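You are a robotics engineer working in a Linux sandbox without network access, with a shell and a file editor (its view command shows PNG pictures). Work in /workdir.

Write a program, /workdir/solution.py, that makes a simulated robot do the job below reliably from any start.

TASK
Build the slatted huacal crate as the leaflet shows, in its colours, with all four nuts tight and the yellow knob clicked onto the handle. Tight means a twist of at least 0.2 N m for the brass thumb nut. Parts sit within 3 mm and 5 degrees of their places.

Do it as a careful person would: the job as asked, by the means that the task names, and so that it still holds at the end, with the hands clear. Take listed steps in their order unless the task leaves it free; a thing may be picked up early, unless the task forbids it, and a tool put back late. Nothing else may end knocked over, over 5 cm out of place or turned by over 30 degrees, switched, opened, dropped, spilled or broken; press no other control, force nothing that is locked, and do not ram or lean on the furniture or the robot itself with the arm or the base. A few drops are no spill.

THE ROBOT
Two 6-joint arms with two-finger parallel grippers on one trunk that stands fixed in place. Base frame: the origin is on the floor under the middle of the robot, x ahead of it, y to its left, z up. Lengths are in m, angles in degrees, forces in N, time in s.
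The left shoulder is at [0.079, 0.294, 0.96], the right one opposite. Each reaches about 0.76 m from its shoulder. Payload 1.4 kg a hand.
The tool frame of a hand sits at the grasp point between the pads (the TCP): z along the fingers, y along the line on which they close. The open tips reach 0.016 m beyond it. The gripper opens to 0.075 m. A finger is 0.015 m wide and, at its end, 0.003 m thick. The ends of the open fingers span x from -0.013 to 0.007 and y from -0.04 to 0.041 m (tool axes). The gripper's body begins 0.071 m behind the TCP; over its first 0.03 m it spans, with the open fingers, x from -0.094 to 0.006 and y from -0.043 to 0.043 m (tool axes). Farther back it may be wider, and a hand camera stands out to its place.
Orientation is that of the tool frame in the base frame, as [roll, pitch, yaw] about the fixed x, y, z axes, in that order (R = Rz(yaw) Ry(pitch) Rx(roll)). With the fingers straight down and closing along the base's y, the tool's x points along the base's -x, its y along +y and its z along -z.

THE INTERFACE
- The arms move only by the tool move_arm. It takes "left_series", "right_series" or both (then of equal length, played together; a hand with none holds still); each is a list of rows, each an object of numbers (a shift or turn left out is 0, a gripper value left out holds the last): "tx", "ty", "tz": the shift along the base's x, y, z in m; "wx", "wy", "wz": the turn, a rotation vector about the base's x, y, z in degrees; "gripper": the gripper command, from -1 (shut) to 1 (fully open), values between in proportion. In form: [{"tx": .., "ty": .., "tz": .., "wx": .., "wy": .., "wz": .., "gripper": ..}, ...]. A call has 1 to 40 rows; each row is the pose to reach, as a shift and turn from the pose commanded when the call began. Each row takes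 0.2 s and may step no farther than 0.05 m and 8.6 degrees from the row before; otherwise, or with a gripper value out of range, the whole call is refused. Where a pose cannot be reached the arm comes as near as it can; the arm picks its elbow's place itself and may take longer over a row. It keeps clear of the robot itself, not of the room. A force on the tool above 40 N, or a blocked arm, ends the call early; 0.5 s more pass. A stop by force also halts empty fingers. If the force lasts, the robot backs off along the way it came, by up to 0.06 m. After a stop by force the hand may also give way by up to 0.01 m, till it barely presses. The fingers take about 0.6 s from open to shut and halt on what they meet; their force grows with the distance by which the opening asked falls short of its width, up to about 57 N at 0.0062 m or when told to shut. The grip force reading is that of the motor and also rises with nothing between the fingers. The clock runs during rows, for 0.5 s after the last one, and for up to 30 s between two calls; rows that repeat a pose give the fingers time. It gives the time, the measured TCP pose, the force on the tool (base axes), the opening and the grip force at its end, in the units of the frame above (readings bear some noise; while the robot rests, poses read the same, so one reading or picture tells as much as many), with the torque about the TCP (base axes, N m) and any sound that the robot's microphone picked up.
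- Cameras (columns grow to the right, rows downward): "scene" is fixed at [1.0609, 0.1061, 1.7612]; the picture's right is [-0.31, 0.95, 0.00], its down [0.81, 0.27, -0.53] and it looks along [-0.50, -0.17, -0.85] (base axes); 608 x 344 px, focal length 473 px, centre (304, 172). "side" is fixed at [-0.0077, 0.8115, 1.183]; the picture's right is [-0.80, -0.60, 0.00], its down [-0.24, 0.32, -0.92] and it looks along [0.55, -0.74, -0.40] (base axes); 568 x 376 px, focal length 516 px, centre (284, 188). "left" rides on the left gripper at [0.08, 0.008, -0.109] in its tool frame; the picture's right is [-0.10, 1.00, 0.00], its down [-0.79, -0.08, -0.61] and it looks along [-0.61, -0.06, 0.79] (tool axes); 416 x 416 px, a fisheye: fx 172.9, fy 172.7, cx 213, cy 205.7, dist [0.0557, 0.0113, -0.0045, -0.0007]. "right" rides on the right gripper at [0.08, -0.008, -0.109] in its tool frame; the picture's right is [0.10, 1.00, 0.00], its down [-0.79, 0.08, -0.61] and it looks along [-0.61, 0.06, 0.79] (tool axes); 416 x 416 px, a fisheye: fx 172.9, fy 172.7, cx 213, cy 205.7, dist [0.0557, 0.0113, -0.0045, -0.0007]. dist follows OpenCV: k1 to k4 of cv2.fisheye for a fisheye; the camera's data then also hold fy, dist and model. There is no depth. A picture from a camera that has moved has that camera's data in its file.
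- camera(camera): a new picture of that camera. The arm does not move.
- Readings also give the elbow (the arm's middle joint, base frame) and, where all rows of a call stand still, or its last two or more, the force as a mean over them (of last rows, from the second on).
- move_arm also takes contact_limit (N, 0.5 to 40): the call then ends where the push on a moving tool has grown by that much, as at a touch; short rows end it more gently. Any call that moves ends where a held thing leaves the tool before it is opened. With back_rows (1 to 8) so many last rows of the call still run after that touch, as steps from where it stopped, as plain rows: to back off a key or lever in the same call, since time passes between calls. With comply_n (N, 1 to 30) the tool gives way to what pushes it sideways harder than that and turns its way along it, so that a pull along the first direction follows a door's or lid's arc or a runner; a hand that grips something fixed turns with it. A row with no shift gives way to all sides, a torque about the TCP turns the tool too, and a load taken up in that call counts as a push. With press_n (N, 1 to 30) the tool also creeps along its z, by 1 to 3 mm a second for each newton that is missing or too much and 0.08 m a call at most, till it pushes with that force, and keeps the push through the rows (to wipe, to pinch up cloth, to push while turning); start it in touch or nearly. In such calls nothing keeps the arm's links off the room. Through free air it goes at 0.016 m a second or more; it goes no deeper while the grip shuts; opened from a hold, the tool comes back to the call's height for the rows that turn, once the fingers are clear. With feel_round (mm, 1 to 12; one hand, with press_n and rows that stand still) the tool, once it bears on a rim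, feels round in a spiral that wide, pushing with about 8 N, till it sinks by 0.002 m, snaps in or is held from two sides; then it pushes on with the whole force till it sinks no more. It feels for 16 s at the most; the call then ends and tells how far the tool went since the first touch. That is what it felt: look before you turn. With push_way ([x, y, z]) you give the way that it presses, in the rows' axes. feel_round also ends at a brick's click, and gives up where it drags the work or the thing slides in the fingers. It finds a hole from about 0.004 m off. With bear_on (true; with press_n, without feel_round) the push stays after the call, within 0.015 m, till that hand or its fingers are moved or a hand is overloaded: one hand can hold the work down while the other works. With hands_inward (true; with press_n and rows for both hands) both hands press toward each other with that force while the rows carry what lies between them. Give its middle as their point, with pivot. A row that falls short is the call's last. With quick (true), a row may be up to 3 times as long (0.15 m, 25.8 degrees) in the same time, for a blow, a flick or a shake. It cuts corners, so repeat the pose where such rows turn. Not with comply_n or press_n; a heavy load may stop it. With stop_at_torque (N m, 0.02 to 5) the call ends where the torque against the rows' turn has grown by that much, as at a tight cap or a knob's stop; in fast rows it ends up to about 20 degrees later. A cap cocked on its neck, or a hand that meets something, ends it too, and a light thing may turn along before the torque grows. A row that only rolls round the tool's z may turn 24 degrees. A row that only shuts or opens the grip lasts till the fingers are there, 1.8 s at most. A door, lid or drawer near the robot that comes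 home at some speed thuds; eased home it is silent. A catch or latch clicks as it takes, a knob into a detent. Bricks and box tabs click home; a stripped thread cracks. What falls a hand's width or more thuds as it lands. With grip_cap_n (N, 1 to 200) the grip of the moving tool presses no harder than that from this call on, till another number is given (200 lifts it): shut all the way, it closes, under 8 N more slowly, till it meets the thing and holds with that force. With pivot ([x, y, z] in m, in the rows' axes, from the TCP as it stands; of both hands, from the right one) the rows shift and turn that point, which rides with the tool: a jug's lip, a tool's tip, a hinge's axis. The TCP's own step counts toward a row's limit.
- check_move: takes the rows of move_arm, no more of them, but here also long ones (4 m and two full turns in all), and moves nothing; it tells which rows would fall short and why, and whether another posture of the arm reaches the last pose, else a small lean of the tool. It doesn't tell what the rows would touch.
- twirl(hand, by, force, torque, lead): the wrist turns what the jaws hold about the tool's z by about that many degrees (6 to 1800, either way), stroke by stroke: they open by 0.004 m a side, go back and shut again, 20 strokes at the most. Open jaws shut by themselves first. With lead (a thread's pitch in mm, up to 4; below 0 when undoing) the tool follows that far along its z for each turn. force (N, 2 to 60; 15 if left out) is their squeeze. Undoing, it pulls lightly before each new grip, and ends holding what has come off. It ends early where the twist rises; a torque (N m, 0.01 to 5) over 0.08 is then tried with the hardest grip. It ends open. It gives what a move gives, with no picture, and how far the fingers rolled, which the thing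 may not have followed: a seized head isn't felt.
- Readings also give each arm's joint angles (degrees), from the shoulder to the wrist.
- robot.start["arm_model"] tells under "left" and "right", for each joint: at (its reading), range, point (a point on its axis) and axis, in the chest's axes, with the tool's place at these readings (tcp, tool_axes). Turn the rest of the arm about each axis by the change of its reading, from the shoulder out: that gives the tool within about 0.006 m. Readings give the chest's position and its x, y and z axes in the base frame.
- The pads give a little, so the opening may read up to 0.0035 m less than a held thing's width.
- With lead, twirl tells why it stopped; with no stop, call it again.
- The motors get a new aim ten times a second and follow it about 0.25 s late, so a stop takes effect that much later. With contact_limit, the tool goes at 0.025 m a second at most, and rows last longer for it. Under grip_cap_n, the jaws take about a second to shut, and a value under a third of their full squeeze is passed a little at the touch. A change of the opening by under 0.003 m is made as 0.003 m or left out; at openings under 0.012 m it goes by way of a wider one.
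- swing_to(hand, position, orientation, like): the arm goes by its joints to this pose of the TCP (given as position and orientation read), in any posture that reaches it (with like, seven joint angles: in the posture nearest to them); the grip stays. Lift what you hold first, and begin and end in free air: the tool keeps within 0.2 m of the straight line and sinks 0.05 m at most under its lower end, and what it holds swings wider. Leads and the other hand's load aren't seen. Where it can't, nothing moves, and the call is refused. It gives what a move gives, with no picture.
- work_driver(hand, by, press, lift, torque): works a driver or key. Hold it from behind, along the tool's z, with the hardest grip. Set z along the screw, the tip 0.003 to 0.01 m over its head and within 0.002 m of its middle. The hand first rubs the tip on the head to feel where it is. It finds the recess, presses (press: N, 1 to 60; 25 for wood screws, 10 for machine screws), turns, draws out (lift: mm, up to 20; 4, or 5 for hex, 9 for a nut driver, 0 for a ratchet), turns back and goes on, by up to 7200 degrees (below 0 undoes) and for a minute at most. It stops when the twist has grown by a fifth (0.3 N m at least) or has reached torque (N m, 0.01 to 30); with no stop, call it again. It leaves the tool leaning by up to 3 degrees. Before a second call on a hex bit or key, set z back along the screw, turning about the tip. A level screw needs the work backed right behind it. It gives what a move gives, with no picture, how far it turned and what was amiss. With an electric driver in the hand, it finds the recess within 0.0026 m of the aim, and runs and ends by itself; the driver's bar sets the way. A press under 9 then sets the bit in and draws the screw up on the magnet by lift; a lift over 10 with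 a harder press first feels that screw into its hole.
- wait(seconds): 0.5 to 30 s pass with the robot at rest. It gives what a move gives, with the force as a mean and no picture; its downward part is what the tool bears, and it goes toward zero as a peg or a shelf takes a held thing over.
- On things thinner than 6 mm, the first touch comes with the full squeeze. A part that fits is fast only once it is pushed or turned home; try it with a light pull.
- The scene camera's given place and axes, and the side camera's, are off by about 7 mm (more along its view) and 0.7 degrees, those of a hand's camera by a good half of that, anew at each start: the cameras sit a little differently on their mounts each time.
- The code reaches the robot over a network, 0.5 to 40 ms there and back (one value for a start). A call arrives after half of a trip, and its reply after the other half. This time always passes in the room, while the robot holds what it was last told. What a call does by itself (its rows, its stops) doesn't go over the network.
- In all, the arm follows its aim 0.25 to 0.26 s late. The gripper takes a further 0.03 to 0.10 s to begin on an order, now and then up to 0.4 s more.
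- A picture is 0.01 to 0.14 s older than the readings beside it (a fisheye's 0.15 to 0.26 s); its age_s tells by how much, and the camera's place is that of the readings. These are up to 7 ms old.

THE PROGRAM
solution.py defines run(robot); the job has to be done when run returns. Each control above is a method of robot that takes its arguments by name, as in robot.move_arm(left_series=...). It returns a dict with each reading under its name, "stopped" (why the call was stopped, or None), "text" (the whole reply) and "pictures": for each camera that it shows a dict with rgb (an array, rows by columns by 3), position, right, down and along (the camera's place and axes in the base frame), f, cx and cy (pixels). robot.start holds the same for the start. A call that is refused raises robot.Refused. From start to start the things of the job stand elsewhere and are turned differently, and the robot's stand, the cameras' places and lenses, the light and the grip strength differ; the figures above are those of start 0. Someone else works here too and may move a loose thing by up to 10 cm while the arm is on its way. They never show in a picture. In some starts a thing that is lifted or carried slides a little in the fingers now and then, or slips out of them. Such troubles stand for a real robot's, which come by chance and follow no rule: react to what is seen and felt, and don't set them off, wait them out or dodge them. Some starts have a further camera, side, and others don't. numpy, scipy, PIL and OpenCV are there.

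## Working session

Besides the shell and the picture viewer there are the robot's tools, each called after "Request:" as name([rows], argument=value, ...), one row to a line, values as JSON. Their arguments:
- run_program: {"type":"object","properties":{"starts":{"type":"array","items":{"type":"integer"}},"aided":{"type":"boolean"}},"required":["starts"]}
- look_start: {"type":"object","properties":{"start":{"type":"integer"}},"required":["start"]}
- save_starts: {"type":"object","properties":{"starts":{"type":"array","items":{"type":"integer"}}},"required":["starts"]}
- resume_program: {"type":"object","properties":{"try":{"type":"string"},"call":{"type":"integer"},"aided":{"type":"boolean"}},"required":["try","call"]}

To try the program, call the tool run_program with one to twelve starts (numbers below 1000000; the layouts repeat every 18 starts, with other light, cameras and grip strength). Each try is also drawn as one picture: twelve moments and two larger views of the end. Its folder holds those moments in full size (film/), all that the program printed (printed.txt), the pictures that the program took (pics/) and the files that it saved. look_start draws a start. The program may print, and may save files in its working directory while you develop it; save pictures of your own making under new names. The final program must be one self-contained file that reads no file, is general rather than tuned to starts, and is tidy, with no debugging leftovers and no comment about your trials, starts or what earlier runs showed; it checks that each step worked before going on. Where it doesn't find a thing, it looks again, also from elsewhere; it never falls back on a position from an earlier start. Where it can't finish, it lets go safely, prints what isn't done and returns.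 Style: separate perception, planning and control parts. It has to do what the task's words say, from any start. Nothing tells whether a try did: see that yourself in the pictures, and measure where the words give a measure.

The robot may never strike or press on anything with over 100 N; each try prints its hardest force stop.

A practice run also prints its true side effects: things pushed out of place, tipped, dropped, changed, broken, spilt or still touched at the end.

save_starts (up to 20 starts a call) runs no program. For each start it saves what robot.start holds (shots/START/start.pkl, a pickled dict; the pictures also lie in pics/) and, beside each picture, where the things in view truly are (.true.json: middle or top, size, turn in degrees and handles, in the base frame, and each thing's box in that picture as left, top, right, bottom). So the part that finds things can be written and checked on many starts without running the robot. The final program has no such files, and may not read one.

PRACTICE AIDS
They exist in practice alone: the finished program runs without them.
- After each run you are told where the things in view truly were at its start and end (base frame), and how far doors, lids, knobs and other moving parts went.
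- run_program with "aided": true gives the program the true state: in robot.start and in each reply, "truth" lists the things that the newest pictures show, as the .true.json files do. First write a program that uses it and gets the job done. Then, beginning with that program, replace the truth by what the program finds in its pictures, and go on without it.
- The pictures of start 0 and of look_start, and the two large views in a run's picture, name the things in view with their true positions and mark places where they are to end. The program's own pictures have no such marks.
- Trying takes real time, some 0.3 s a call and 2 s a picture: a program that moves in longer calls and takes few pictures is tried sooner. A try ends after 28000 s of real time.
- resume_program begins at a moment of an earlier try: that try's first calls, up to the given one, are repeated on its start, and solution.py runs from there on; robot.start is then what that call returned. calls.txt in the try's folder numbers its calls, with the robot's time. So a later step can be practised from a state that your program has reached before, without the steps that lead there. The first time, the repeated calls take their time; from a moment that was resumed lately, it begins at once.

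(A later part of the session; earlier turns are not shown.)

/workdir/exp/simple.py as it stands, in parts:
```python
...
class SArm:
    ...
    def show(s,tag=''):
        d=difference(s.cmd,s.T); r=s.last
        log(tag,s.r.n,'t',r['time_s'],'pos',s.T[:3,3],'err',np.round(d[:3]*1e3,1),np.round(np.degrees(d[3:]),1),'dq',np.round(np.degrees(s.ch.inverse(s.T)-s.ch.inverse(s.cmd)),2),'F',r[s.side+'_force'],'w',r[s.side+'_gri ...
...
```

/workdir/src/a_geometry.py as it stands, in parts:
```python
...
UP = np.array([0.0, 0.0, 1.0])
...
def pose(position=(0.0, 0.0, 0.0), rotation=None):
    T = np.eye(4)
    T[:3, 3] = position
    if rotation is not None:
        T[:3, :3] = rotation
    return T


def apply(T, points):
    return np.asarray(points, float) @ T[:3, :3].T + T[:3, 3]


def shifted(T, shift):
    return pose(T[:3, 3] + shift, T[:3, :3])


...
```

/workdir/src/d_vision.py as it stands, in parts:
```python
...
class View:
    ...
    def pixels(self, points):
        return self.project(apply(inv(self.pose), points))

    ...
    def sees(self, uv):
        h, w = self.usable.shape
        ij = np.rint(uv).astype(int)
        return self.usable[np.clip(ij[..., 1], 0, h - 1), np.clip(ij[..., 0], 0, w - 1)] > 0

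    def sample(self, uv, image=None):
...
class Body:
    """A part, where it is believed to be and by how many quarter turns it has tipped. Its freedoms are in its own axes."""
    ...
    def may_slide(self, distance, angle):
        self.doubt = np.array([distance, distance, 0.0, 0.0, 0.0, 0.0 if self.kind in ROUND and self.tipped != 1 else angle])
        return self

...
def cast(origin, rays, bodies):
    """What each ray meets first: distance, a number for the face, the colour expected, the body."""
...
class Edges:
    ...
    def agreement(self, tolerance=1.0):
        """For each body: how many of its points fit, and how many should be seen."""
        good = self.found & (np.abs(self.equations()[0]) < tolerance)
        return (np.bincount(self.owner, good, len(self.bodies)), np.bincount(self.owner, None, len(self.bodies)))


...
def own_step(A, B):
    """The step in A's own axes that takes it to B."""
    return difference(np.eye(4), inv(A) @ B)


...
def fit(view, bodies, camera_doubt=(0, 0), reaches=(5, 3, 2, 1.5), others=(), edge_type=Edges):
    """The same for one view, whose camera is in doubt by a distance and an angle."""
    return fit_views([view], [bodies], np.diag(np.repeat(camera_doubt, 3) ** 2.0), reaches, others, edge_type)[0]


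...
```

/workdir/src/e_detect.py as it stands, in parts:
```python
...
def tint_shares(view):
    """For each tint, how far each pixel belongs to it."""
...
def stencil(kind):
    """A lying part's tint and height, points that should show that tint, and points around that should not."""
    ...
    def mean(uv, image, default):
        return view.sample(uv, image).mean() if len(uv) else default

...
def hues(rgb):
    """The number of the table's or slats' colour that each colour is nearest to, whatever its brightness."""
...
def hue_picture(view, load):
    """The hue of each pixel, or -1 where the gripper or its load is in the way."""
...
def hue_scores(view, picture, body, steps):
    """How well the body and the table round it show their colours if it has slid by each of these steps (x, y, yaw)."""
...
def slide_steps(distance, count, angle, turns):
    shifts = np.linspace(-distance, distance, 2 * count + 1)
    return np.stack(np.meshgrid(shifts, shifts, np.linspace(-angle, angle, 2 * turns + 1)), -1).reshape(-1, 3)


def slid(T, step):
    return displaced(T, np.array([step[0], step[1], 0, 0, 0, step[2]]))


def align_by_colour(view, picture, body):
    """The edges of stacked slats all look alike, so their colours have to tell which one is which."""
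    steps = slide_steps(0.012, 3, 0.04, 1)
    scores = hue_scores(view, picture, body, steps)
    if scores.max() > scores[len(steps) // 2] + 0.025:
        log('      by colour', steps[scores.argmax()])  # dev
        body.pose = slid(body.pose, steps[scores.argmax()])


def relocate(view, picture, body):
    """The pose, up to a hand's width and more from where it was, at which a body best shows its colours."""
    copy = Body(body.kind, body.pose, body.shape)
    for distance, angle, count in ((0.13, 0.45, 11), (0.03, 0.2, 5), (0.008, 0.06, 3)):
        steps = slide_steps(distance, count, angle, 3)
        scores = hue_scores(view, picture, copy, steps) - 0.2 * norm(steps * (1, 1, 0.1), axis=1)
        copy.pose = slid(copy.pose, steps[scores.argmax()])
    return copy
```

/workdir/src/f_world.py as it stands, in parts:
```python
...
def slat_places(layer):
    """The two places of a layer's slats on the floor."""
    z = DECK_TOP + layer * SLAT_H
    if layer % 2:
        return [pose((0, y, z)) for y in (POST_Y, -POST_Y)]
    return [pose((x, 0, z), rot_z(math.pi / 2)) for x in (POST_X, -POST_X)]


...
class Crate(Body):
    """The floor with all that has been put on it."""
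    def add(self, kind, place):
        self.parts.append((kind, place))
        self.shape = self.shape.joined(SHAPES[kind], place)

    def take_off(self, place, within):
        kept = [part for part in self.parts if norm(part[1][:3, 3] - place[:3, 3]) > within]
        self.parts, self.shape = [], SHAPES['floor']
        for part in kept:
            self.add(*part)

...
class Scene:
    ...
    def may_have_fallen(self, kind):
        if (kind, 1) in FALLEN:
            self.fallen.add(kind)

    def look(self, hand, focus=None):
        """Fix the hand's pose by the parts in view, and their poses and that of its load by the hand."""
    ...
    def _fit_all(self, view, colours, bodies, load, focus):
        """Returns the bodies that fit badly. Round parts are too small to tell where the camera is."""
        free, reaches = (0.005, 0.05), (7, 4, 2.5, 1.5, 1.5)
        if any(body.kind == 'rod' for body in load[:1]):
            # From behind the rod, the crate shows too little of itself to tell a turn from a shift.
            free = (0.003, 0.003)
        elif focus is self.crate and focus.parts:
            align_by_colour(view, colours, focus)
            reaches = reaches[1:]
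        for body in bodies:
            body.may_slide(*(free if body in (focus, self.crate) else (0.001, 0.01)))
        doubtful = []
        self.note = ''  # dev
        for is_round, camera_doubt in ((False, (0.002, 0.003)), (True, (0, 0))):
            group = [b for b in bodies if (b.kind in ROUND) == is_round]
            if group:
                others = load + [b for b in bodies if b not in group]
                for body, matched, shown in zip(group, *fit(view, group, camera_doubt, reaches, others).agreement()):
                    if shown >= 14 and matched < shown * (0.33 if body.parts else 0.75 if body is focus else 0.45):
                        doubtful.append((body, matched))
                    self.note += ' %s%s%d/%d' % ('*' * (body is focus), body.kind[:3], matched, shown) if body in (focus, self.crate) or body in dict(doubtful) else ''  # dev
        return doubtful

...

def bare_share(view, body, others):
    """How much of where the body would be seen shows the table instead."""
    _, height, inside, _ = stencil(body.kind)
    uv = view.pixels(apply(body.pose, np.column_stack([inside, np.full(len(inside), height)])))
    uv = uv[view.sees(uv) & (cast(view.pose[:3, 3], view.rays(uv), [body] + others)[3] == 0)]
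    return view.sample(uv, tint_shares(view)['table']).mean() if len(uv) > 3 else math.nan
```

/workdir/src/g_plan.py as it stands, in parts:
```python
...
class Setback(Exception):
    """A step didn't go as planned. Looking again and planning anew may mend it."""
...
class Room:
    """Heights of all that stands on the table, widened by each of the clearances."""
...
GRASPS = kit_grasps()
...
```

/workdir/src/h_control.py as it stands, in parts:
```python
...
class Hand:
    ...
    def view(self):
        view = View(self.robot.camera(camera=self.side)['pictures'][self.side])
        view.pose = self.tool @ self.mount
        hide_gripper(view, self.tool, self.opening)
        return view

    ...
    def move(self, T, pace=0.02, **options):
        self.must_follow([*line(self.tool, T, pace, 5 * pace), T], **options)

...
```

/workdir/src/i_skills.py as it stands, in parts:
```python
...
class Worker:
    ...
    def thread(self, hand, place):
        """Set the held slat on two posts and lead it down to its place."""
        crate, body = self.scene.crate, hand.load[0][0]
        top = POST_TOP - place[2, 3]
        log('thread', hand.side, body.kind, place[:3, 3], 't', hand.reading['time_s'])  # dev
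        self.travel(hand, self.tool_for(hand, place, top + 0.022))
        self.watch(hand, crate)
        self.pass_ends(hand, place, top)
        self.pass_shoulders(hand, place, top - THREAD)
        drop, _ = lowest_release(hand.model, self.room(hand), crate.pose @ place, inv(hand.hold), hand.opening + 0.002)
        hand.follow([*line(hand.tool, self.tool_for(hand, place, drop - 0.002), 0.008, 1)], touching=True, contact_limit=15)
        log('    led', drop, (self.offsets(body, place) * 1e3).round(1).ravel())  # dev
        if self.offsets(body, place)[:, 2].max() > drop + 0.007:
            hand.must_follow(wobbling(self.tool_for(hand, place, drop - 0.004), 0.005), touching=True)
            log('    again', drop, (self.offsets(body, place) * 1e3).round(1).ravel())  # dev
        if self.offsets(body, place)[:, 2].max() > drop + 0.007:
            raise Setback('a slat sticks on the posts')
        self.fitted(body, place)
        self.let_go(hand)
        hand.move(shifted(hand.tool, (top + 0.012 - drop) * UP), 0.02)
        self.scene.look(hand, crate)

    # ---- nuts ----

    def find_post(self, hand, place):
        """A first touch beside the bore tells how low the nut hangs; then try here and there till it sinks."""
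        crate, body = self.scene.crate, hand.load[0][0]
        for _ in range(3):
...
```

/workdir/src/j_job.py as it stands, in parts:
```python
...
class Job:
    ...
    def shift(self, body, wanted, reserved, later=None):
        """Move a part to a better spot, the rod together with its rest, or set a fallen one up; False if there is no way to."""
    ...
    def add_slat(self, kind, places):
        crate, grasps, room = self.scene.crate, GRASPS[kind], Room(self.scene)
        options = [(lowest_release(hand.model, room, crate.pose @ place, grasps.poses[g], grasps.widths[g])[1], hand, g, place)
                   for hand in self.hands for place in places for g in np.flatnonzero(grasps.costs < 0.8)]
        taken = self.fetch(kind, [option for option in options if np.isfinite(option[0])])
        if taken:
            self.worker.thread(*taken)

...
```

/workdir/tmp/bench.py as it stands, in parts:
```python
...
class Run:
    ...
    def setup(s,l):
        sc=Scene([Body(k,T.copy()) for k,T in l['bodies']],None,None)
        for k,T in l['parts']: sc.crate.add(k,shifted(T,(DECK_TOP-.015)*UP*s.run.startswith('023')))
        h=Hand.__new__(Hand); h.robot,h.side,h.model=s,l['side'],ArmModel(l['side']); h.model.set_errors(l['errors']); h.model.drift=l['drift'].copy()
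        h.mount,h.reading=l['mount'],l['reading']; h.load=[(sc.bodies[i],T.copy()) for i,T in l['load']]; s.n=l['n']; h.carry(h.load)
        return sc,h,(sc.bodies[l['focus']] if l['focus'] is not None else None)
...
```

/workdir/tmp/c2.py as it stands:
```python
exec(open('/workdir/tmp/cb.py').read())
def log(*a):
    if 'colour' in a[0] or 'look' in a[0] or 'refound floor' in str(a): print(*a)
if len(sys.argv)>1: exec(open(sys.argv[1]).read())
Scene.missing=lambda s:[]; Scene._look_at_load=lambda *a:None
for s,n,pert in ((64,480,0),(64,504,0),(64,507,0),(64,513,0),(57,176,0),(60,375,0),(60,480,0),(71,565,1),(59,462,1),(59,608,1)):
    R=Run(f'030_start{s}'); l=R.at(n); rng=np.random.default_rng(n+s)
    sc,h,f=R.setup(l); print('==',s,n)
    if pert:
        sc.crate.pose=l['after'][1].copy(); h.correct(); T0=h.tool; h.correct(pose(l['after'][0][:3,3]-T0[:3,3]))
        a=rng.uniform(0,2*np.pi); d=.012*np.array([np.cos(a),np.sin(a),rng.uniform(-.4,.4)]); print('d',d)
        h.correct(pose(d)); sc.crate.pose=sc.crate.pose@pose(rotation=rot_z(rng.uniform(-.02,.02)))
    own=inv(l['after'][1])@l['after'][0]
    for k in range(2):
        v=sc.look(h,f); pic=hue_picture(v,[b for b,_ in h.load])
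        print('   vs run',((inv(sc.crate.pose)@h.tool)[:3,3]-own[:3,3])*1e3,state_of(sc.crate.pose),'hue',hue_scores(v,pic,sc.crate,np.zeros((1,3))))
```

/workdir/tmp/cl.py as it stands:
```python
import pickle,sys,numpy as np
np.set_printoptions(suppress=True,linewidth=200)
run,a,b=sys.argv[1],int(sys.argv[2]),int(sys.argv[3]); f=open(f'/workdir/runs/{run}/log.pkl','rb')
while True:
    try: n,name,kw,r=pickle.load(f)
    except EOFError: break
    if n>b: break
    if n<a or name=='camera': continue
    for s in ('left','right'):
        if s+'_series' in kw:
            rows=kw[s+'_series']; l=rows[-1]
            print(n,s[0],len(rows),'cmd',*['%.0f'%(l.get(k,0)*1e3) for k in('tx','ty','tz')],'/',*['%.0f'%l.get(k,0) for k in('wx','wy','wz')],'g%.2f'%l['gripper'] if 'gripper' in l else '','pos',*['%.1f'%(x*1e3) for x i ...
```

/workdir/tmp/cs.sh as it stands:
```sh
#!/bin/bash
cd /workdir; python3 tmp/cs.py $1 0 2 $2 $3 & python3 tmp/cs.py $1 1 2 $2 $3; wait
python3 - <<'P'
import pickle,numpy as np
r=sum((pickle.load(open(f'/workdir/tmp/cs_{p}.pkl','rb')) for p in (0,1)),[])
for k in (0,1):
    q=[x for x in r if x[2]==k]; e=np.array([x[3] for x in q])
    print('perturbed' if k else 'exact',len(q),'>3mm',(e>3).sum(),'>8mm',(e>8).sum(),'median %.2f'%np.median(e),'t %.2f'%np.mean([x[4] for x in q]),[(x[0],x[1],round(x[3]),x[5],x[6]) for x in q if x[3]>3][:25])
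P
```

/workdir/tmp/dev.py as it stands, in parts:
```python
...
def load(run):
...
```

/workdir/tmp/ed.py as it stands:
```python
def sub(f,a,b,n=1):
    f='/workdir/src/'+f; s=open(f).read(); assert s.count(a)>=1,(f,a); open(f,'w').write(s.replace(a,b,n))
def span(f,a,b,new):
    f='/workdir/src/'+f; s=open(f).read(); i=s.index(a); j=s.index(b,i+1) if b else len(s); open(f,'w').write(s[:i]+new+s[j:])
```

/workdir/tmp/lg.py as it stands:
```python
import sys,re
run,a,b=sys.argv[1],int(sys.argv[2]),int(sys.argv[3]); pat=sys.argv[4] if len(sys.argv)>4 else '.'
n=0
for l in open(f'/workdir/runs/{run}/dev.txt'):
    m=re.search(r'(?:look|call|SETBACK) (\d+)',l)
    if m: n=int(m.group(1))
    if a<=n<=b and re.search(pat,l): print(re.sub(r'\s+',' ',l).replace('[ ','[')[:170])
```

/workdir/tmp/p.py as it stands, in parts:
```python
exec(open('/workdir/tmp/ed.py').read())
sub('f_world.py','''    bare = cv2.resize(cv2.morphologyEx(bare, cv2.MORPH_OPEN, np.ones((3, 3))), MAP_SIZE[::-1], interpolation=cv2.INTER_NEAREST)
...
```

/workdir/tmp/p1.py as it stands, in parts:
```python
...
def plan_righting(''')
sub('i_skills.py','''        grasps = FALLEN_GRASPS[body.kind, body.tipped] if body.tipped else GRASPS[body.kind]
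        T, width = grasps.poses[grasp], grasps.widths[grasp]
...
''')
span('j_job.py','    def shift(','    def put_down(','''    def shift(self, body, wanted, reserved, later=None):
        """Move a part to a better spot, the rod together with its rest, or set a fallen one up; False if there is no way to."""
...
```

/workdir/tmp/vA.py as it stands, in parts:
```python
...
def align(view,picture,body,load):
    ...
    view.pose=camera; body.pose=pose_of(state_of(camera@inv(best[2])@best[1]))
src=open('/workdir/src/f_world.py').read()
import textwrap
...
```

```bash
cd /workdir; python3 - <<'E'
exec(open('/workdir/tmp/ed.py').read())
span('e_detect.py','def align_by_colour(','def relocate(','''def align(view, picture, crate, others):
    """Stacked slats all look alike, and half of their edges still fit a crate that is taken to be a little off.

    So the fit begins where the colours are right, and steps aside as long as it gets better for that."""
    def attempt(camera, T):
        view.pose, crate.pose = camera, T
        (matched,), (shown,) = fit(view, [crate], (0.002, 0.003), (4, 2), others).agreement()
        return matched / (shown + 10) + hue_scores(view, picture, crate, np.zeros((1, 3)))[0], view.pose, crate.pose

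    steps = slide_steps(0.012, 3, 0.04, 1)
    best = attempt(view.pose, slid(crate.pose, steps[(hue_scores(view, picture, crate, steps) - 0.025 * steps.any(1)).argmax()]))
    for _ in range(3):
        aside = max((attempt(best[1], best[2] @ pose((x, y, 0))) for x, y in 0.012 * np.array([(1, 0), (-1, 0), (0, 1), (0, -1)])),
                    key=lambda result: result[0])
        if aside[0] < best[0] + 0.02:
            break
        log('      aside %.2f %.2f' % (best[0], aside[0]), (own_step(best[2], aside[2])[:2] * 1e3).round())  # dev
        best = aside
    _, view.pose, crate.pose = best


''')
span('f_world.py','''        free, reaches = (0.005, 0.05), (7, 4''','''        doubtful = []
''','''        behind_rod = any(body.kind == 'rod' for body in load[:1])
        # From behind the rod, the crate shows too little of itself to tell a turn from a shift.
        free, reaches = (0.003, 0.003) if behind_rod else (0.005, 0.05), (7, 4, 2.5, 1.5, 1.5)
        for body in bodies:
            body.may_slide(*(free if body in (focus, self.crate) else (0.001, 0.01)))
        if focus is self.crate and focus.parts and not behind_rod:
            align(view, colours, focus, load)
            reaches = reaches[1:]
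''')
E
sed -n 255,290p src/f_world.py; sed -i "s/'colour' in a\[0\]/'aside' in a[0]/" tmp/c2.py; python3 tmp/c2.py; grep -n "class Room" -A32 src/g_plan.py
```

```text
            if body.kind in self.missing():
                body.unsure = body.kind in self.fallen and body.kind in ROUND and norm(body.position - expected[:3, 3]) > 0.23
                log('      found', body.kind, body.position, 'tipped', body.tipped, 'unsure', body.unsure)  # dev
                self.loose.append(body)
                self.lay(body)
        return view

    def _fit_all(self, view, colours, bodies, load, focus):
        """Returns the bodies that fit badly. Round parts are too small to tell where the camera is."""
        behind_rod = any(body.kind == 'rod' for body in load[:1])
        # From behind the rod, the crate shows too little of itself to tell a turn from a shift.
        free, reaches = (0.003, 0.003) if behind_rod else (0.005, 0.05), (7, 4, 2.5, 1.5, 1.5)
        for body in bodies:
            body.may_slide(*(free if body in (focus, self.crate) else (0.001, 0.01)))
        if focus is self.crate and focus.parts and not behind_rod:
            align(view, colours, focus, load)
            reaches = reaches[1:]
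        doubtful = []
        self.note = ''  # dev
        for is_round, camera_doubt in ((False, (0.002, 0.003)), (True, (0, 0))):
            group = [b for b in bodies if (b.kind in ROUND) == is_round]
            if group:
                others = load + [b for b in bodies if b not in group]
                for body, matched, shown in zip(group, *fit(view, group, camera_doubt, reaches, others).agreement()):
                    if shown >= 14 and matched < shown * (0.33 if body.parts else 0.75 if body is focus else 0.45):
                        doubtful.append((body, matched))
                    self.note += ' %s%s%d/%d' % ('*' * (body is focus), body.kind[:3], matched, shown) if body in (focus, self.crate) or body in dict(doubtful) else ''  # dev
        return doubtful

    def _look_at_load(self, hand, view, others):
        """The load may sit a little along the fingers from where it was gripped, or have slid or tipped between them."""
        body, hold = hand.load[0]
        others = others + [b for b, _ in hand.load[1:]]
        across, upright = np.abs(hold[1, :3]) > 0.7, np.array([False, False, True])

        def attempt(doubt, slide=(0.0, 0.0, 0.0), tip=0.0):
== 64 480
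      aside 1.32 1.61 [9. 3.]
    look 480 [ 2.9 -3.2  5.6] 1.2  *flo523/705
   vs run [-22.087  -0.435   0.277] [0.371 0.035 1.549] hue [0.895]
    look 480 [ 0.7  1.9 -0.1] 1.2  *flo522/704
   vs run [-22.048  -0.387   0.319] [0.371 0.035 1.548] hue [0.896]
== 64 504
    look 504 [0.1 0.4 0.2] 0.17  *flo540/731
   vs run [-12.218  -0.066  -0.456] [0.366 0.026 1.544] hue [0.901]
    look 504 [ 0.1 -0.3  0. ] 0.16  *flo540/733
   vs run [-12.238  -0.082  -0.441] [0.366 0.026 1.543] hue [0.901]
== 64 507
    look 507 [-0.5 -0.1  0.6] 0.25  *flo552/731
   vs run [-13.186   0.021  -0.1  ] [0.364 0.027 1.55 ] hue [0.917]
    look 507 [ 0.3 -0.2 -0. ] 0.24  *flo553/735
   vs run [-13.232   0.015  -0.069] [0.364 0.027 1.551] hue [0.917]
== 64 513
      aside 1.46 1.66 [13. -0.]
    look 513 [ 1.5 -0.4 -0.1] 0.32  *flo552/739
   vs run [-12.952   0.138  -0.127] [0.365 0.027 1.55 ] hue [0.918]
    look 513 [ 0.5 -0.1  0.1] 0.34  *flo550/732
   vs run [-12.926   0.16    0.033] [0.365 0.027 1.55 ] hue [0.919]
== 57 176
    look 176 [-1.1 -0.2  0.7] 0.3  *flo282/328
   vs run [-0.077 -0.219  0.262] [0.378 0.038 1.569] hue [0.916]
    look 176 [-0.   0.5 -0.2] 0.29  *flo282/326
   vs run [-0.102 -0.189  0.253] [0.377 0.038 1.569] hue [0.916]
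== 60 375
    look 375 [-0.2  0.4  0.5] 0.08  *flo325/383
   vs run [0.296 0.086 0.078] [ 0.367  0.03  -1.556] hue [0.919]
    look 375 [-0.   0.1 -0. ] 0.08  *flo329/388
   vs run [0.274 0.154 0.077] [ 0.367  0.03  -1.555] hue [0.919]
== 60 480
    look 480 [ 0.1 -0.1  0.1] 0.09  *flo417/564
   vs run [-0.082 -0.054 -0.089] [ 0.366  0.03  -1.561] hue [0.915]
    look 480 [ 0. -0.  0.] 0.09  *flo417/563
   vs run [-0.092 -0.036 -0.109] [ 0.366  0.03  -1.561] hue [0.915]
== 71 565
d [-0.008  0.009 -0.004]
      aside 1.26 1.42 [14.  0.]
    look 565 [-4.7  3.9  2. ] 0.4  *flo371/725
   vs run [ 0.157  0.129 -0.502] [0.348 0.029 1.674] hue [0.902]
    look 565 [-0.8  0.3  0.4] 0.15  *flo377/718
   vs run [-0.022  0.081 -0.089] [0.349 0.029 1.676] hue [0.9]
== 59 462
d [ 0.003 -0.012 -0.002]
      aside 1.41 1.66 [-13.   0.]
    look 462 [-1.   2.2 -0.4] 0.04  *flo536/732 blu13/116
   vs run [-0.003  0.033 -0.133] [0.376 0.012 1.691] hue [0.93]
    look 462 [ 0. -0.  0.] 0.03  *flo536/726 blu13/117
   vs run [-0.014  0.006 -0.138] [0.376 0.012 1.691] hue [0.93]
== 59 608
d [0.012 0.001 0.003]
      aside 1.29 1.36 [ 9. -0.]
    look 608 [ 0.2 -2.7  2.1] 0.14  *flo302/571
   vs run [ 0.161  0.145 -0.066] [0.384 0.025 1.709] hue [0.842]
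    look 608 [-0.   0.1 -0.1] 0.11  *flo302/571
   vs run [ 0.106  0.066 -0.043] [0.384 0.025 1.709] hue [0.844]
47:class Room:
48-    """Heights of all that stands on the table, widened by each of the clearances."""
49-
50-    def __init__(self, scene, without=(), more=()):
51-        heights = height_map([b for b in scene.bodies if b not in without] + list(more))
52-        heights[scene.clutter] = np.maximum(heights[scene.clutter], 0.2)
53-        rows, columns = cells(SHOULDER_BAR[:2])
54-        heights[slice(*rows), slice(*columns)] = SHOULDER_BAR[2] - TABLE_Z
55-        self.heights = np.array([cv2.dilate(heights, disc(aside)) + TABLE_Z + above for aside, above in CLEARANCES])
56-
57-    def clear(self, poses, points, levels):
58-        p = np.einsum('...ij,nj->...ni', poses[..., :3, :3], points, optimize=True) + poses[..., None, :3, 3]
59-        return (p[..., 2] >= self.heights[(np.minimum(levels, len(CLEARANCES) - 1), *cells(p))]).all(-1)
60-
61-    def fits_hand(self, poses, opening, roomier=0):
62-        points, levels = hand_points(round(opening, 3))
63-        return self.clear(poses, points, levels + roomier)
64-
65-
66-def backed(poses, distance):
67-    """Tool poses drawn back, between straight up and along the fingers."""
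68-    poses = np.array(poses)
69-    poses[..., :3, 3] += distance * unit(UP - poses[..., :3, 2])
70-    return poses
71-
72-
73-def reach_costs(model, poses):
74-    """Zero for poses well within the arm's range, more near those at which it has just failed, infinite outside its range."""
75-    margin = model.margin(poses)
76-    shunned = sum(np.exp(-(((poses - T) * (2, 2, 2, 25)) ** 2).sum((-2, -1))) for T in model.troubles)
77-    return np.where(margin > JOINT_MARGIN, np.maximum(0, 1 - margin / 0.4) + 1.5 * shunned, np.inf)
78-
79-
```

```bash
cd /workdir; time tmp/cs.sh - 1 0.012
```

```text
exact 277 >3mm 0 >8mm 0 median 0.17 t 0.52 []
perturbed 277 >3mm 0 >8mm 0 median 0.18 t 0.62 []
real	4m5.059s
user	6m57.373s
sys	0m0.909s
```

```bash
cd /workdir; python3 - <<'E'
exec(open('/workdir/tmp/ed.py').read())
sub('e_detect.py','fit(view, [crate], (0.002, 0.003), (4, 2), others)','fit(view, [crate], (0.002, 0), (4, 2), others)')
sub('j_job.py','''        crate, grasps, room = self.scene.crate, GRASPS[kind], Room(self.scene)
''','''        crate, grasps = self.scene.crate, GRASPS[kind]
        room = Room(self.scene, [body for hand in self.hands for body, _ in hand.load])
''')
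E
python3 tmp/c2.py | grep -v "vs run" | head -20;  time tmp/cs.sh - 2 0.019
```

```text
== 64 480
      aside 1.31 1.57 [11.  2.]
      aside 1.24 1.51 [6. 2.]
    look 480 [ 4.4 -5.1  6.9] 0.58  *flo526/724
    look 480 [ 1.5  1.2 -0.4] 0.72  *flo524/711
== 64 504
    look 504 [-0.   0.5  0.3] 0.12  *flo539/731
    look 504 [ 0.  -0.2  0. ] 0.11  *flo540/733
== 64 507
    look 507 [-1.1  0.1  0.7] 0.14  *flo547/731
    look 507 [ 0.1 -0.2 -0. ] 0.13  *flo552/737
== 64 513
      aside 1.45 1.65 [13.  0.]
    look 513 [ 0.7 -0.2  0. ] 0.15  *flo548/742
    look 513 [ 0.3 -0.2 -0. ] 0.15  *flo548/738
== 57 176
    look 176 [-1.  -0.8  0.9] 0.15  *flo283/330
    look 176 [-0.   0.3 -0.1] 0.15  *flo283/328
== 60 375
    look 375 [0.1 0.2 0.4] 0.06  *flo325/383
exact 142 >3mm 0 >8mm 0 median 0.03 t 0.56 []
perturbed 142 >3mm 7 >8mm 2 median 0.05 t 0.84 [(54, 720, 6, 14, 'nut'), (62, 527, 6, 11, 'green'), (62, 581, 10, 13, 'blue'), (62, 1031, 5, 18, '-'), (65, 710, 7, 11, 'green'), (71, 988, 8, 16, 'nut'), (59, 608, 8, 13, 'blue')]
real	2m48.541s
user	4m53.252s
sys	0m1.210s
```

```bash
cd /workdir; cat > tmp/c3.py <<'E'
exec(open('/workdir/tmp/cb.py').read())
def crate_of(T,parts):
    c=Crate('floor',T)
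    for p in parts: c.add(*p)
    return c
def own(v,pic,T,parts,kind,place):
    rest=crate_of(T,parts); b=Body(kind,T@place)
    (m,),(s,)=fit(v,[b],(0,0),(2,1.5),[rest]).agreement()
    eye=v.pose[:3,3]; tint,hgt,inside,_=stencil(kind)
    uv=v.pixels(apply(b.pose,np.column_stack([inside,np.full(len(inside),hgt)]))); uv=uv[v.sees(uv)]
    rays=v.rays(uv); a=hues(cast(eye,rays,[b,rest])[2]); c=hues(cast(eye,rays,[rest])[2]); ij=np.rint(uv).astype(int); seen=pic[ij[:,1],ij[:,0]]
    return m,s,((seen==a)&(a!=c)).sum(),((seen==c)&(a!=c)).sum(),len(uv)
pos,neg=[],[]
for s in (54,56,57,59,60,61,62,64,65,70,71):
    R=Run(f'030_start{s}'); L=R.looks
    for i,l in enumerate(L):
        if l['chain'][0]=='thread' and not l['load'] and 'after' in l and (s!=64 or l['n']<530):
            sc,h,f=R.setup(l); v=h.view(); v.pose=l['after'][0]@h.mount; pic=hue_picture(v,[]); T=l['after'][1]; P=l['parts']
            r=own(v,pic,T,P[:-1],*P[-1]); pos.append((s,l['n'],P[-1][0],*r))
            # negative: the same kind of place two layers up, on a crate that has the layer between
            k=len(P)-1; layer=k//2
            if k%2==0:
                other=[p for p in slat_places(layer) if norm(p[:3,3]-P[-1][1][:3,3])>.01][0]
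                neg.append((s,l['n'],P[-1][0],*own(v,pic,T,P,P[-1][0],other)))
for name,X in (('pos',pos),('neg',neg)):
    for kind in ('short','red','white','green','blue'):
        Y=[x for x in X if x[2]==kind]; sh=np.array([x[3]/max(x[4],1) for x in Y])
        print(name,kind,len(Y),'share',np.percentile(sh,[0,5,50,95,100]),'shown min',min(x[4] for x in Y))
        Y.sort(key=lambda x:x[3]/max(x[4],1),reverse=name=='neg'); print('     ',[(x[0],x[1],*map(int,x[3:])) for x in Y[:5]])
E
python3 tmp/c3.py
```

```text
pos short 65 share [0.19  0.562 0.835 0.947 1.   ] shown min 45
      [(64, 525, 15, 79, 1, 8, 24), (61, 536, 43, 84, 10, 0, 24), (71, 523, 45, 85, 12, 0, 24), (61, 395, 42, 75, 10, 0, 24), (61, 585, 48, 84, 12, 0, 24)]
pos red 22 share [0.583 0.628 0.73  0.94  0.945] shown min 108
      [(56, 330, 63, 108, 23, 0, 24), (62, 244, 71, 113, 23, 0, 24), (65, 383, 71, 113, 23, 0, 24), (71, 266, 68, 108, 23, 0, 24), (59, 271, 70, 108, 23, 0, 24)]
pos white 22 share [0.744 0.872 0.952 1.    1.   ] shown min 105
      [(57, 389, 87, 117, 16, 0, 24), (71, 474, 100, 115, 22, 0, 24), (62, 375, 97, 106, 22, 0, 24), (56, 502, 102, 110, 22, 0, 24), (70, 460, 108, 116, 22, 0, 24)]
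pos green 20 share [0.557 0.571 0.684 0.792 0.891] shown min 105
      [(60, 742, 68, 122, 21, 1, 24), (59, 538, 60, 105, 23, 0, 24), (65, 693, 64, 106, 23, 0, 24), (65, 758, 72, 117, 23, 0, 24), (70, 553, 75, 121, 23, 0, 24)]
pos blue 20 share [0.562 0.579 0.722 0.791 0.807] shown min 99
      [(57, 567, 59, 105, 24, 0, 24), (61, 690, 58, 100, 24, 0, 24), (71, 690, 61, 104, 24, 0, 24), (70, 618, 63, 99, 24, 0, 24), (54, 671, 67, 104, 24, 0, 24)]
neg short 33 share [0.008 0.024 0.082 0.175 0.214] shown min 95
      [(56, 555, 22, 103, 0, 19, 22), (65, 631, 19, 95, 0, 21, 22), (57, 429, 20, 126, 0, 22, 24), (62, 454, 18, 125, 0, 21, 24), (62, 314, 17, 126, 0, 15, 24)]
neg red 11 share [0.013 0.016 0.032 0.084 0.087] shown min 155
      [(60, 305, 14, 160, 0, 20, 24), (57, 243, 13, 160, 0, 12, 24), (64, 288, 9, 163, 0, 12, 24), (65, 383, 8, 163, 0, 13, 24), (62, 244, 6, 164, 0, 11, 24)]
neg white 11 share [0.006 0.01  0.027 0.115 0.169] shown min 147
      [(60, 549, 27, 160, 4, 9, 24), (64, 417, 10, 161, 2, 20, 24), (57, 361, 8, 155, 1, 21, 24), (65, 542, 7, 165, 4, 18, 24), (62, 375, 5, 156, 1, 21, 24)]
neg green 10 share [0.007 0.013 0.037 0.076 0.082] shown min 143
      [(65, 693, 13, 158, 0, 21, 24), (54, 612, 10, 147, 0, 20, 22), (57, 502, 8, 147, 0, 21, 23), (61, 613, 7, 146, 0, 20, 22), (60, 715, 6, 152, 0, 2, 24)]
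neg blue 10 share [0.033 0.033 0.055 0.128 0.165] shown min 97
      [(65, 792, 16, 97, 0, 10, 16), (60, 781, 15, 179, 0, 22, 24), (61, 690, 15, 183, 0, 23, 24), (62, 566, 13, 183, 0, 19, 24), (59, 594, 12, 182, 0, 18, 24)]
```

```bash
cd /workdir; python3 - <<'E'
exec(open('/workdir/tmp/ed.py').read())
s=open('/workdir/src/f_world.py').read()
a=s.index('def bare_share(')
s=s[:a]+'''def top_pixels(view, body, others):
    """Pixels in which the body's top should show."""
    _, height, inside, _ = stencil(body.kind)
    uv = view.pixels(apply(body.pose, np.column_stack([inside, np.full(len(inside), height)])))
    return uv[view.sees(uv) & (cast(view.pose[:3, 3], view.rays(uv), [body] + others)[3] == 0)]


def bare_share(view, body, others):
    """How much of where the body would be seen shows the table instead."""
    uv = top_pixels(view, body, others)
    return view.sample(uv, tint_shares(view)['table']).mean() if len(uv) > 3 else math.nan


def is_absent(view, body, others):
    """Whether the body's edges are missing, and the colours are those of what lies behind it."""
    (matched,), (shown,) = fit(view, [body], reaches=(2, 1.5), others=others).agreement()
    uv = top_pixels(view, body, others)
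    own, behind = ((hues(view.sample(uv)) == hues(cast(view.pose[:3, 3], view.rays(uv), group)[2])).sum() for group in ([body], others))
    log('      there', matched, shown, own, behind)  # dev
    return matched < 0.33 * shown and behind > own
'''
open('/workdir/src/f_world.py','w').write(s)
sub('i_skills.py','''        hand.move(shifted(hand.tool, (top + 0.012 - drop) * UP), 0.02)
        self.scene.look(hand, crate)
''','''        hand.move(shifted(hand.tool, (top + 0.012 - drop) * UP), 0.02)
        view = self.scene.look(hand, crate)
        crate.take_off(place, 0.005)
        if is_absent(view, Body(body.kind, crate.pose @ place), [crate]):
            self.scene.may_have_fallen(body.kind)
            raise Setback('a slat has missed the posts')
        crate.add(body.kind, place)
''')
E
cat > tmp/c4.py <<'E'
exec(open('/workdir/tmp/cb.py').read())
for s in (64,61,71):
    R=Run(f'030_start{s}'); L=R.looks; out=[]
    for i,l in enumerate(L):
        if l['chain'][0]=='thread' and not l['load'] and 'after' in l:
            sc,h,f=R.setup(l); v=sc.look(h,f); kind,place=sc.crate.parts[-1]; sc.crate.take_off(place,.005)
            out.append((l['n'],bool(is_absent(v,Body(kind,sc.crate.pose@place),[sc.crate]))))
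    print(s,out)
E
python3 tmp/c4.py; python3 tmp/lg.py 030_start57 1365 1400 | cut -c1-250; python3 tmp/cl.py 030_start57 1374 1380 | cut -c1-500
```

```text
64 [(222, False), (251, False), (288, False), (327, False), (360, False), (388, False), (417, False), (462, False), (525, True), (559, False), (588, False), (618, False), (661, False), (707, False)]
61 [(206, False), (258, False), (297, False), (323, False), (356, False), (395, False), (440, False), (486, False), (536, False), (585, False), (613, False), (653, False), (690, False), (725, False)]
71 [(198, False), (227, False), (266, False), (296, False), (338, False), (371, False), (403, False), (474, False), (523, False), (588, False), (623, False), (658, False), (690, False), (715, False)]
 look 1367 [0. 0. 0.1] 0.1 *flo221/564 
 load 35/38 35/38 [0. -0.1 0.2] [-0. -0.1 0.1] 
 peck [2.9 0.1] [3.4 -0. -11.4] [-0.8 -0.4 0. ] 
 pushed [3.7 -0.3 -23. ] [-0.6 -0.3 -0.2] 
 look 1371 [-0. -0.1 -0.2] 0.18 *flo262/690 
 load 41/46 41/46 [0. 0. 0.5] [-0. -0.1 0.1] 
 at [1.9 -1. -1.4] [-3.4 -3.6 -0.1] 
== step call 1376 cpu 117 t 2181.7 
pick left knob [0.363 -0.156 0.74 ] grasp 0.0 22.0 True t 2180.3 
SETBACK 1378 the left arm was stopped: out of reach 
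== step call 1378 cpu 117 t 2190.0 
pick left knob [0.363 -0.156 0.74 ] grasp 0.0 22.0 True t 2190.0 
 look 1380 [0.6 1.1 0.8] 0.08 flo250/626 *kno30/30 
 look 1382 [0.7 1.1 0.5] 0.07 flo158/460 *kno30/30 
 at [-0.7 -0.8 0.9] 
 width 0.0226 0.0236 
knob left t 2204.1 
 look 1396 [-0.1 0.8 -0.7] 0.08 *flo544/1054 
 look 1398 [-0.2 1. -0.1] 0.2 *flo434/917 
 head 0.0224 
1374 l 1 cmd 0 0 0 / 0 0 0 g0.37 pos 372.0 117.8 902.8 yaw 90.4 F 0 1 0 T 0.0 0.01 0.0 w 51.1 
1375 l 4 cmd -1 13 42 / 0 -0 -0  pos 369.6 131.6 940.4 yaw 90.8 F -0 1 0 T 0.0 -0.02 0.0 w 51.1 
1376 r 4 cmd 1 -18 43 / -1 -0 -0  pos 387.0 -101.0 936.2 yaw -83.9 F 1 1 -0 T -0.01 -0.03 -0.03 w 33.6 
1377 r 16 cmd -132 -340 33 / -16 23 -117  pos 258.2 -441.4 972.8 yaw 157.0 F 0 1 0 T 0.02 -0.05 0.03 w 33.6 
1378 l 20 cmd -44 -267 13 / 48 -32 -71 g0.06 pos 331.3 -127.5 956.5 yaw 15.6 F 0 -1 0 T 0.02 0.01 0.03 w 39.1 
1379 l 8 cmd 16 -44 -146 / -0 -1 -3 g0.06 pos 345.8 -171.3 812.4 yaw 12.8 F -1 2 1 T 0.04 0.0 0.0 w 39.1 
```

```bash
cd /workdir; python3 tmp/lg.py 030_start71 1555 1600 | cut -c1-250; python3 tmp/cl.py 030_start71 1570 1575 | cut -c1-500; echo; python3 tmp/lg.py 030_start61 1365 1410 | cut -c1-250; cat tmp/t3.py; sed -n 80,200p src/g_plan.py
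```

```text
 look 1559 [0.1 0.1 0.2] 0.07 flo135/575 *res81/96 
== step call 1559 cpu 140 t 2412.8 
pick right rest [0.481 -0.359 0.74 ] grasp 0.07 18.0 True t 2412.8 
 look 1562 [-0.2 0.1 0.3] 0.01 flo17/58 *res93/123 
 look 1565 [0. -0.1 0.1] 0.01 flo0/0 *res59/96 
 at [0.4 0.7 0.3] 
 width 0.0394 0.04 
put right rest [0.368 0.036 0.74 ] 92.0 
SETBACK 1573 the right arm was stopped: out of reach 
== step call 1573 cpu 142 t 2437.9 
put right rest [0.368 0.036 0.74 ] 92.0 
 look 1576 [0. 0. 0.] 0.0 flo0/0 
 load 38/75 38/75 [0. -0.1 0.2] [0. 0. 0.] 
 look 1582 [0.1 -1. 0.4] 0.02 flo0/0 *res77/110 
== step call 1582 cpu 142 t 2449.8 
== end call 1585 
1570 r 4 cmd -1 -0 15 / 0 0 -0  pos 452.5 -428.0 765.3 yaw 76.0 F 0 -1 -2 T 0.0 -0.02 0.0 w 39.4 
1571 r 3 cmd 0 5 28 / 0 0 0  pos 453.1 -427.1 791.7 yaw 75.9 F 0 0 -1 T -0.03 0.0 -0.01 w 39.4 
1572 r 20 cmd 19 264 161 / 12 9 96  pos 473.7 -161.3 959.0 yaw 173.1 F 4 2 2 T -0.02 -0.03 -0.02 w 39.4 
1573 r 20 cmd -108 253 -150 / 10 -5 99  pos 457.0 -95.4 955.5 yaw -160.9 F -4 -1 -2 T -0.02 -0.01 -0.03 w 39.4 
1574 r 20 cmd -90 189 -127 / 12 -3 72  pos 365.0 95.2 824.5 yaw -89.2 F 1 2 1 T -0.05 0.03 -0.03 w 39.4 
1575 r 2 cmd -3 -3 -25 / -0 -0 0  pos 362.8 91.1 801.6 yaw -89.2 F -1 -1 -0 T 0.0 -0.02 -0.01 w 39.4 

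== step call 1369 cpu 124 t 2126.8 
pick right rod [0.443 -0.418 0.74 ] grasp -0.114 32.0 True t 2123.7 
 look 1373 [1.6 -0.2 0. ] 0.09 flo0/0 *rod75/111 
 look 1375 [-0.5 0.7 -0.1] 0.01 flo0/0 *rod63/104 
 at [0.3 1.6 -0.2] 
 width 0.0 0.024 
 look 1385 [-0.5 -0.3 0.2] 0.03 flo0/0 *rod71/107 
SETBACK 1385 the grasp on the rod part failed 
== step call 1386 cpu 125 t 2150.1 
pick right rod [0.441 -0.414 0.74 ] grasp -0.114 32.0 True t 2150.1 
 look 1388 [0.6 -0.4 -0.3] 0.09 flo0/0 *rod72/101 
 refound rod [0.4397 -0.4108 0.74 ] [array([0.4436, -0.4256, 0.74 ])] 
 look 1391 [0.1 0. -0.6] 0.05 flo0/0 *rod76/106 
 at [1.6 -2.7 3.4] 
 width 0.0226 0.024 
rod right t 2162.9 
 look 1404 [0.2 0.8 -0.6] 0.31 *flo521/1111 
 look 1407 [0.1 0.5 -0. ] 0.34 *flo420/981 
hold left 0.0332 
import pickle,sys,glob,numpy as np,re
rows=[]
for run in sorted(glob.glob('/workdir/runs/02[4-9]*/log.pkl')):
    f=open(run,'rb')
    while True:
        try: n,name,kw,r=pickle.load(f)
        except Exception: break
        if name!='move_arm': continue
        t=r['text']
        for s in ('left','right'):
            if s+'_series' in kw:
                j=r[s+'_joint angles']; bad='as far as' in t or 'itself' in t
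                rows.append((j[3],j[4],j[1],bad))
                if bad: print(run.split('/')[-2],n,s,j,r[s+'_position'],[l for l in t.split('\n') if 'as far as' in l or 'itself' in l][0][:400])
a=np.array(rows)
print(len(a)); print(a[(a[:,0]>150)&(a[:,3]==0)].round().tolist()[:100])
def first_in_range(model, poses, start):
    """The first of the poses that is within the arm's range, or else hardly nearer to its end than the start is."""
    margins = model.margin(np.array(poses))
    return next((T for least in (JOINT_MARGIN / 2, model.margin(start) - 0.03) for T, margin in zip(poses, margins) if margin > least), None)


def raised(model, T, height):
    """The nearest pose within reach that is at least this high and turned the same way."""
    outward, lift = rot_z(model.bearing(T[:3, 3]))[:, 0], UP * max(0.0, height - T[2, 3])
    return first_in_range(model, [shifted(T, outward * shift + lift) for shift in sorted(np.arange(-0.16, 0.1, 0.02), key=abs)], T)


def plan_route(hand, room, goal, opening):
    """The corners of the lowest way to the goal that keeps the hand and its load clear."""
    model, start = hand.model, hand.tool
    if model.margin(goal) < 0:
        raise Setback('a pose is out of reach')
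    load = [apply(hold, outline_points(body.shape)) for body, hold in hand.load]

    def blocked(A, B, roomier):
        path = model.swing(A, B, 0.008)
        clear = room.fits_hand(path, opening, roomier)
        for points in load:
            clear &= room.clear(path, points, min(roomier, 1) * 2)
        return np.sum(~clear)

    options = []
    for height in np.arange(0.79, 1.04, 0.02):
        up, down = raised(model, start, height), raised(model, goal, height)
        if up is not None and down is not None and not blocked(up, down, 2):
            options.append((blocked(start, up, 0) + blocked(down, goal, 0), len(options), [up, down, goal]))
            if options[-1][0] == 0:
                break
    if not options:
        raise Setback('there is no free way')
    return min(options)[2]


# --------------------------------------------------------------------------------------
# Planning: grasps
# --------------------------------------------------------------------------------------

TIP_CORNERS = np.array([(0.007, 0, 0.014), (0.0045, 0, 0.016), (-0.005, 0, 0.016)])
PAD = np.array([0.0, 0.0, 0.010])
LEANS = (0, 10, 18, 25, 32, 39, 45)


class Grasps:
    """Ways to hold one kind of part: tool poses in its frame, its width there, and a cost for each."""

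    def __init__(self, rows):
        self.poses, self.widths, self.costs = (np.array(column) for column in zip(*rows))

    @staticmethod
    def at(x, low, heading, lean):
        """The pads meet the part at x, and the fingertips end this high over its underside."""
        T = hand_pose((0, 0, 0), heading, lean)
        return shifted(T, (x, 0, 0) - apply(T, PAD) * (1, 1, 0) + UP * (low - apply(T, TIP_CORNERS)[:, 2].min()))


def bar_grasps(half, extra_cost=0.0):
    offsets = np.r_[-half - 0.003, np.arange(0.062 - half, -half + 0.008, -0.014), np.arange(0.076 - half, 0.02, 0.014)]
    return [(Grasps.at(end * s, 0.002, 90 - 90 * end, lean), SLAT_W, extra_cost + 8 * abs(s) + abs(lean - 20) / 100)
            for end in (1, -1) for s in offsets for lean in LEANS]


def round_grasps(width, low, leans):
    return [(Grasps.at(0, low, heading, lean), width, abs(lean) / 100) for heading in range(0, 360, 15) for lean in leans]


def kit_grasps():
    grasps = {kind: bar_grasps(POST_X) for kind in ('red', 'white', 'green')}
    grasps['short'] = bar_grasps(POST_Y)
    grasps['blue'] = [(Grasps.at(0, LUG_TOP - 0.026, heading, lean), LUG_W if heading % 180 else LUG_T, abs(lean - 15) / 100)
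                      for heading in (0, 90, 180, 270) for lean in LEANS]
    grasps['nut'] = round_grasps(2 * NUT_R, 0.002, LEANS)
    grasps['knob'] = round_grasps(2 * KNOB_R, 0.0045, (-38, -30, -22) + LEANS)
    grasps['rest'] = [(Grasps.at(x * (REST_L - REST_BLOCK) / 2, 0.003, heading, lean), REST_W, abs(lean - 15) / 100)
                      for x in (1, -1) for heading in (0, 180) for lean in LEANS]
    grasps['rod'] = [(Grasps.at((HEAD_L - ROD_L) / 2 - 0.006, ROD_Z - 0.008, 0, lean), 2 * HEAD_R, abs(lean - 39) / 30) for lean in LEANS]
    return {kind: Grasps(rows) for kind, rows in grasps.items()}


def fallen_grasps(kind, tipped):
    """Grasps from which the hand can turn a fallen part about its x axis: a slat by banking, the others by leaning."""
    if kind == 'blue':
        y, low, width = -0.038, 0.003, LUG_W
    elif kind in ROUND:
        y, low, width = *((-0.002, 0.005) if tipped == 1 else (0, 0.002)), 2 * (NUT_R if kind == 'nut' else KNOB_R)
    else:
        return Grasps([(Grasps.at(x, 0.012, heading, lean), SLAT_H, 8 * abs(x) + abs(lean - 18) / 100)
                       for x in (0, 0.03, -0.03) for heading in (0, 180) for lean in LEANS[::2]])
    return Grasps([(shifted(Grasps.at(0, low, heading, lean), (0, y, 0)), width, abs(lean - 15) / 200)
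                   for heading in (90, 270) for lean in (-38, -32, 0, 18, 32, 39, 45)])


GRASPS = kit_grasps()
FALLEN_GRASPS = {key: fallen_grasps(*key) for key in FALLEN}
PLAY_NARROW, PLAY_WIDE = 0.009, 0.016


def grasps_of(body):
    return FALLEN_GRASPS[body.kind, body.tipped] if body.tipped else GRASPS[body.kind]


def grasp_costs(model, room, poses, widths):
    """What it costs to bring the open fingers to each of these tool poses; infinite where they can't get there."""
    costs = np.maximum(reach_costs(model, poses), reach_costs(model, backed(poses, HOVER)))
    for width in set(widths):
        chosen = np.flatnonzero(np.isfinite(costs) & (widths == width))
        way = np.array([backed(poses[chosen], d) for d in (0, 0.015, 0.03, HOVER)])
        costs[chosen[~room.fits_hand(way, width + PLAY_NARROW).all(0)]] = np.inf
        costs[chosen] += 0.5 * ~room.fits_hand(way[0], width + PLAY_WIDE) + 0.3 * ~room.fits_hand(way[1], width + PLAY_WIDE, 1)
    return costs


def pick_costs(hand, scene, body):
    grasps = grasps_of(body)
    riders = scene.of_kind('rod') if body.kind == 'rest' else []
    costs = grasp_costs(hand.model, Room(scene, [body] + riders), body.pose @ grasps.poses, grasps.widths)
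    return costs + grasps.costs + 5 * max(0.0, hand.model.distance(body.position) - 0.5)
```

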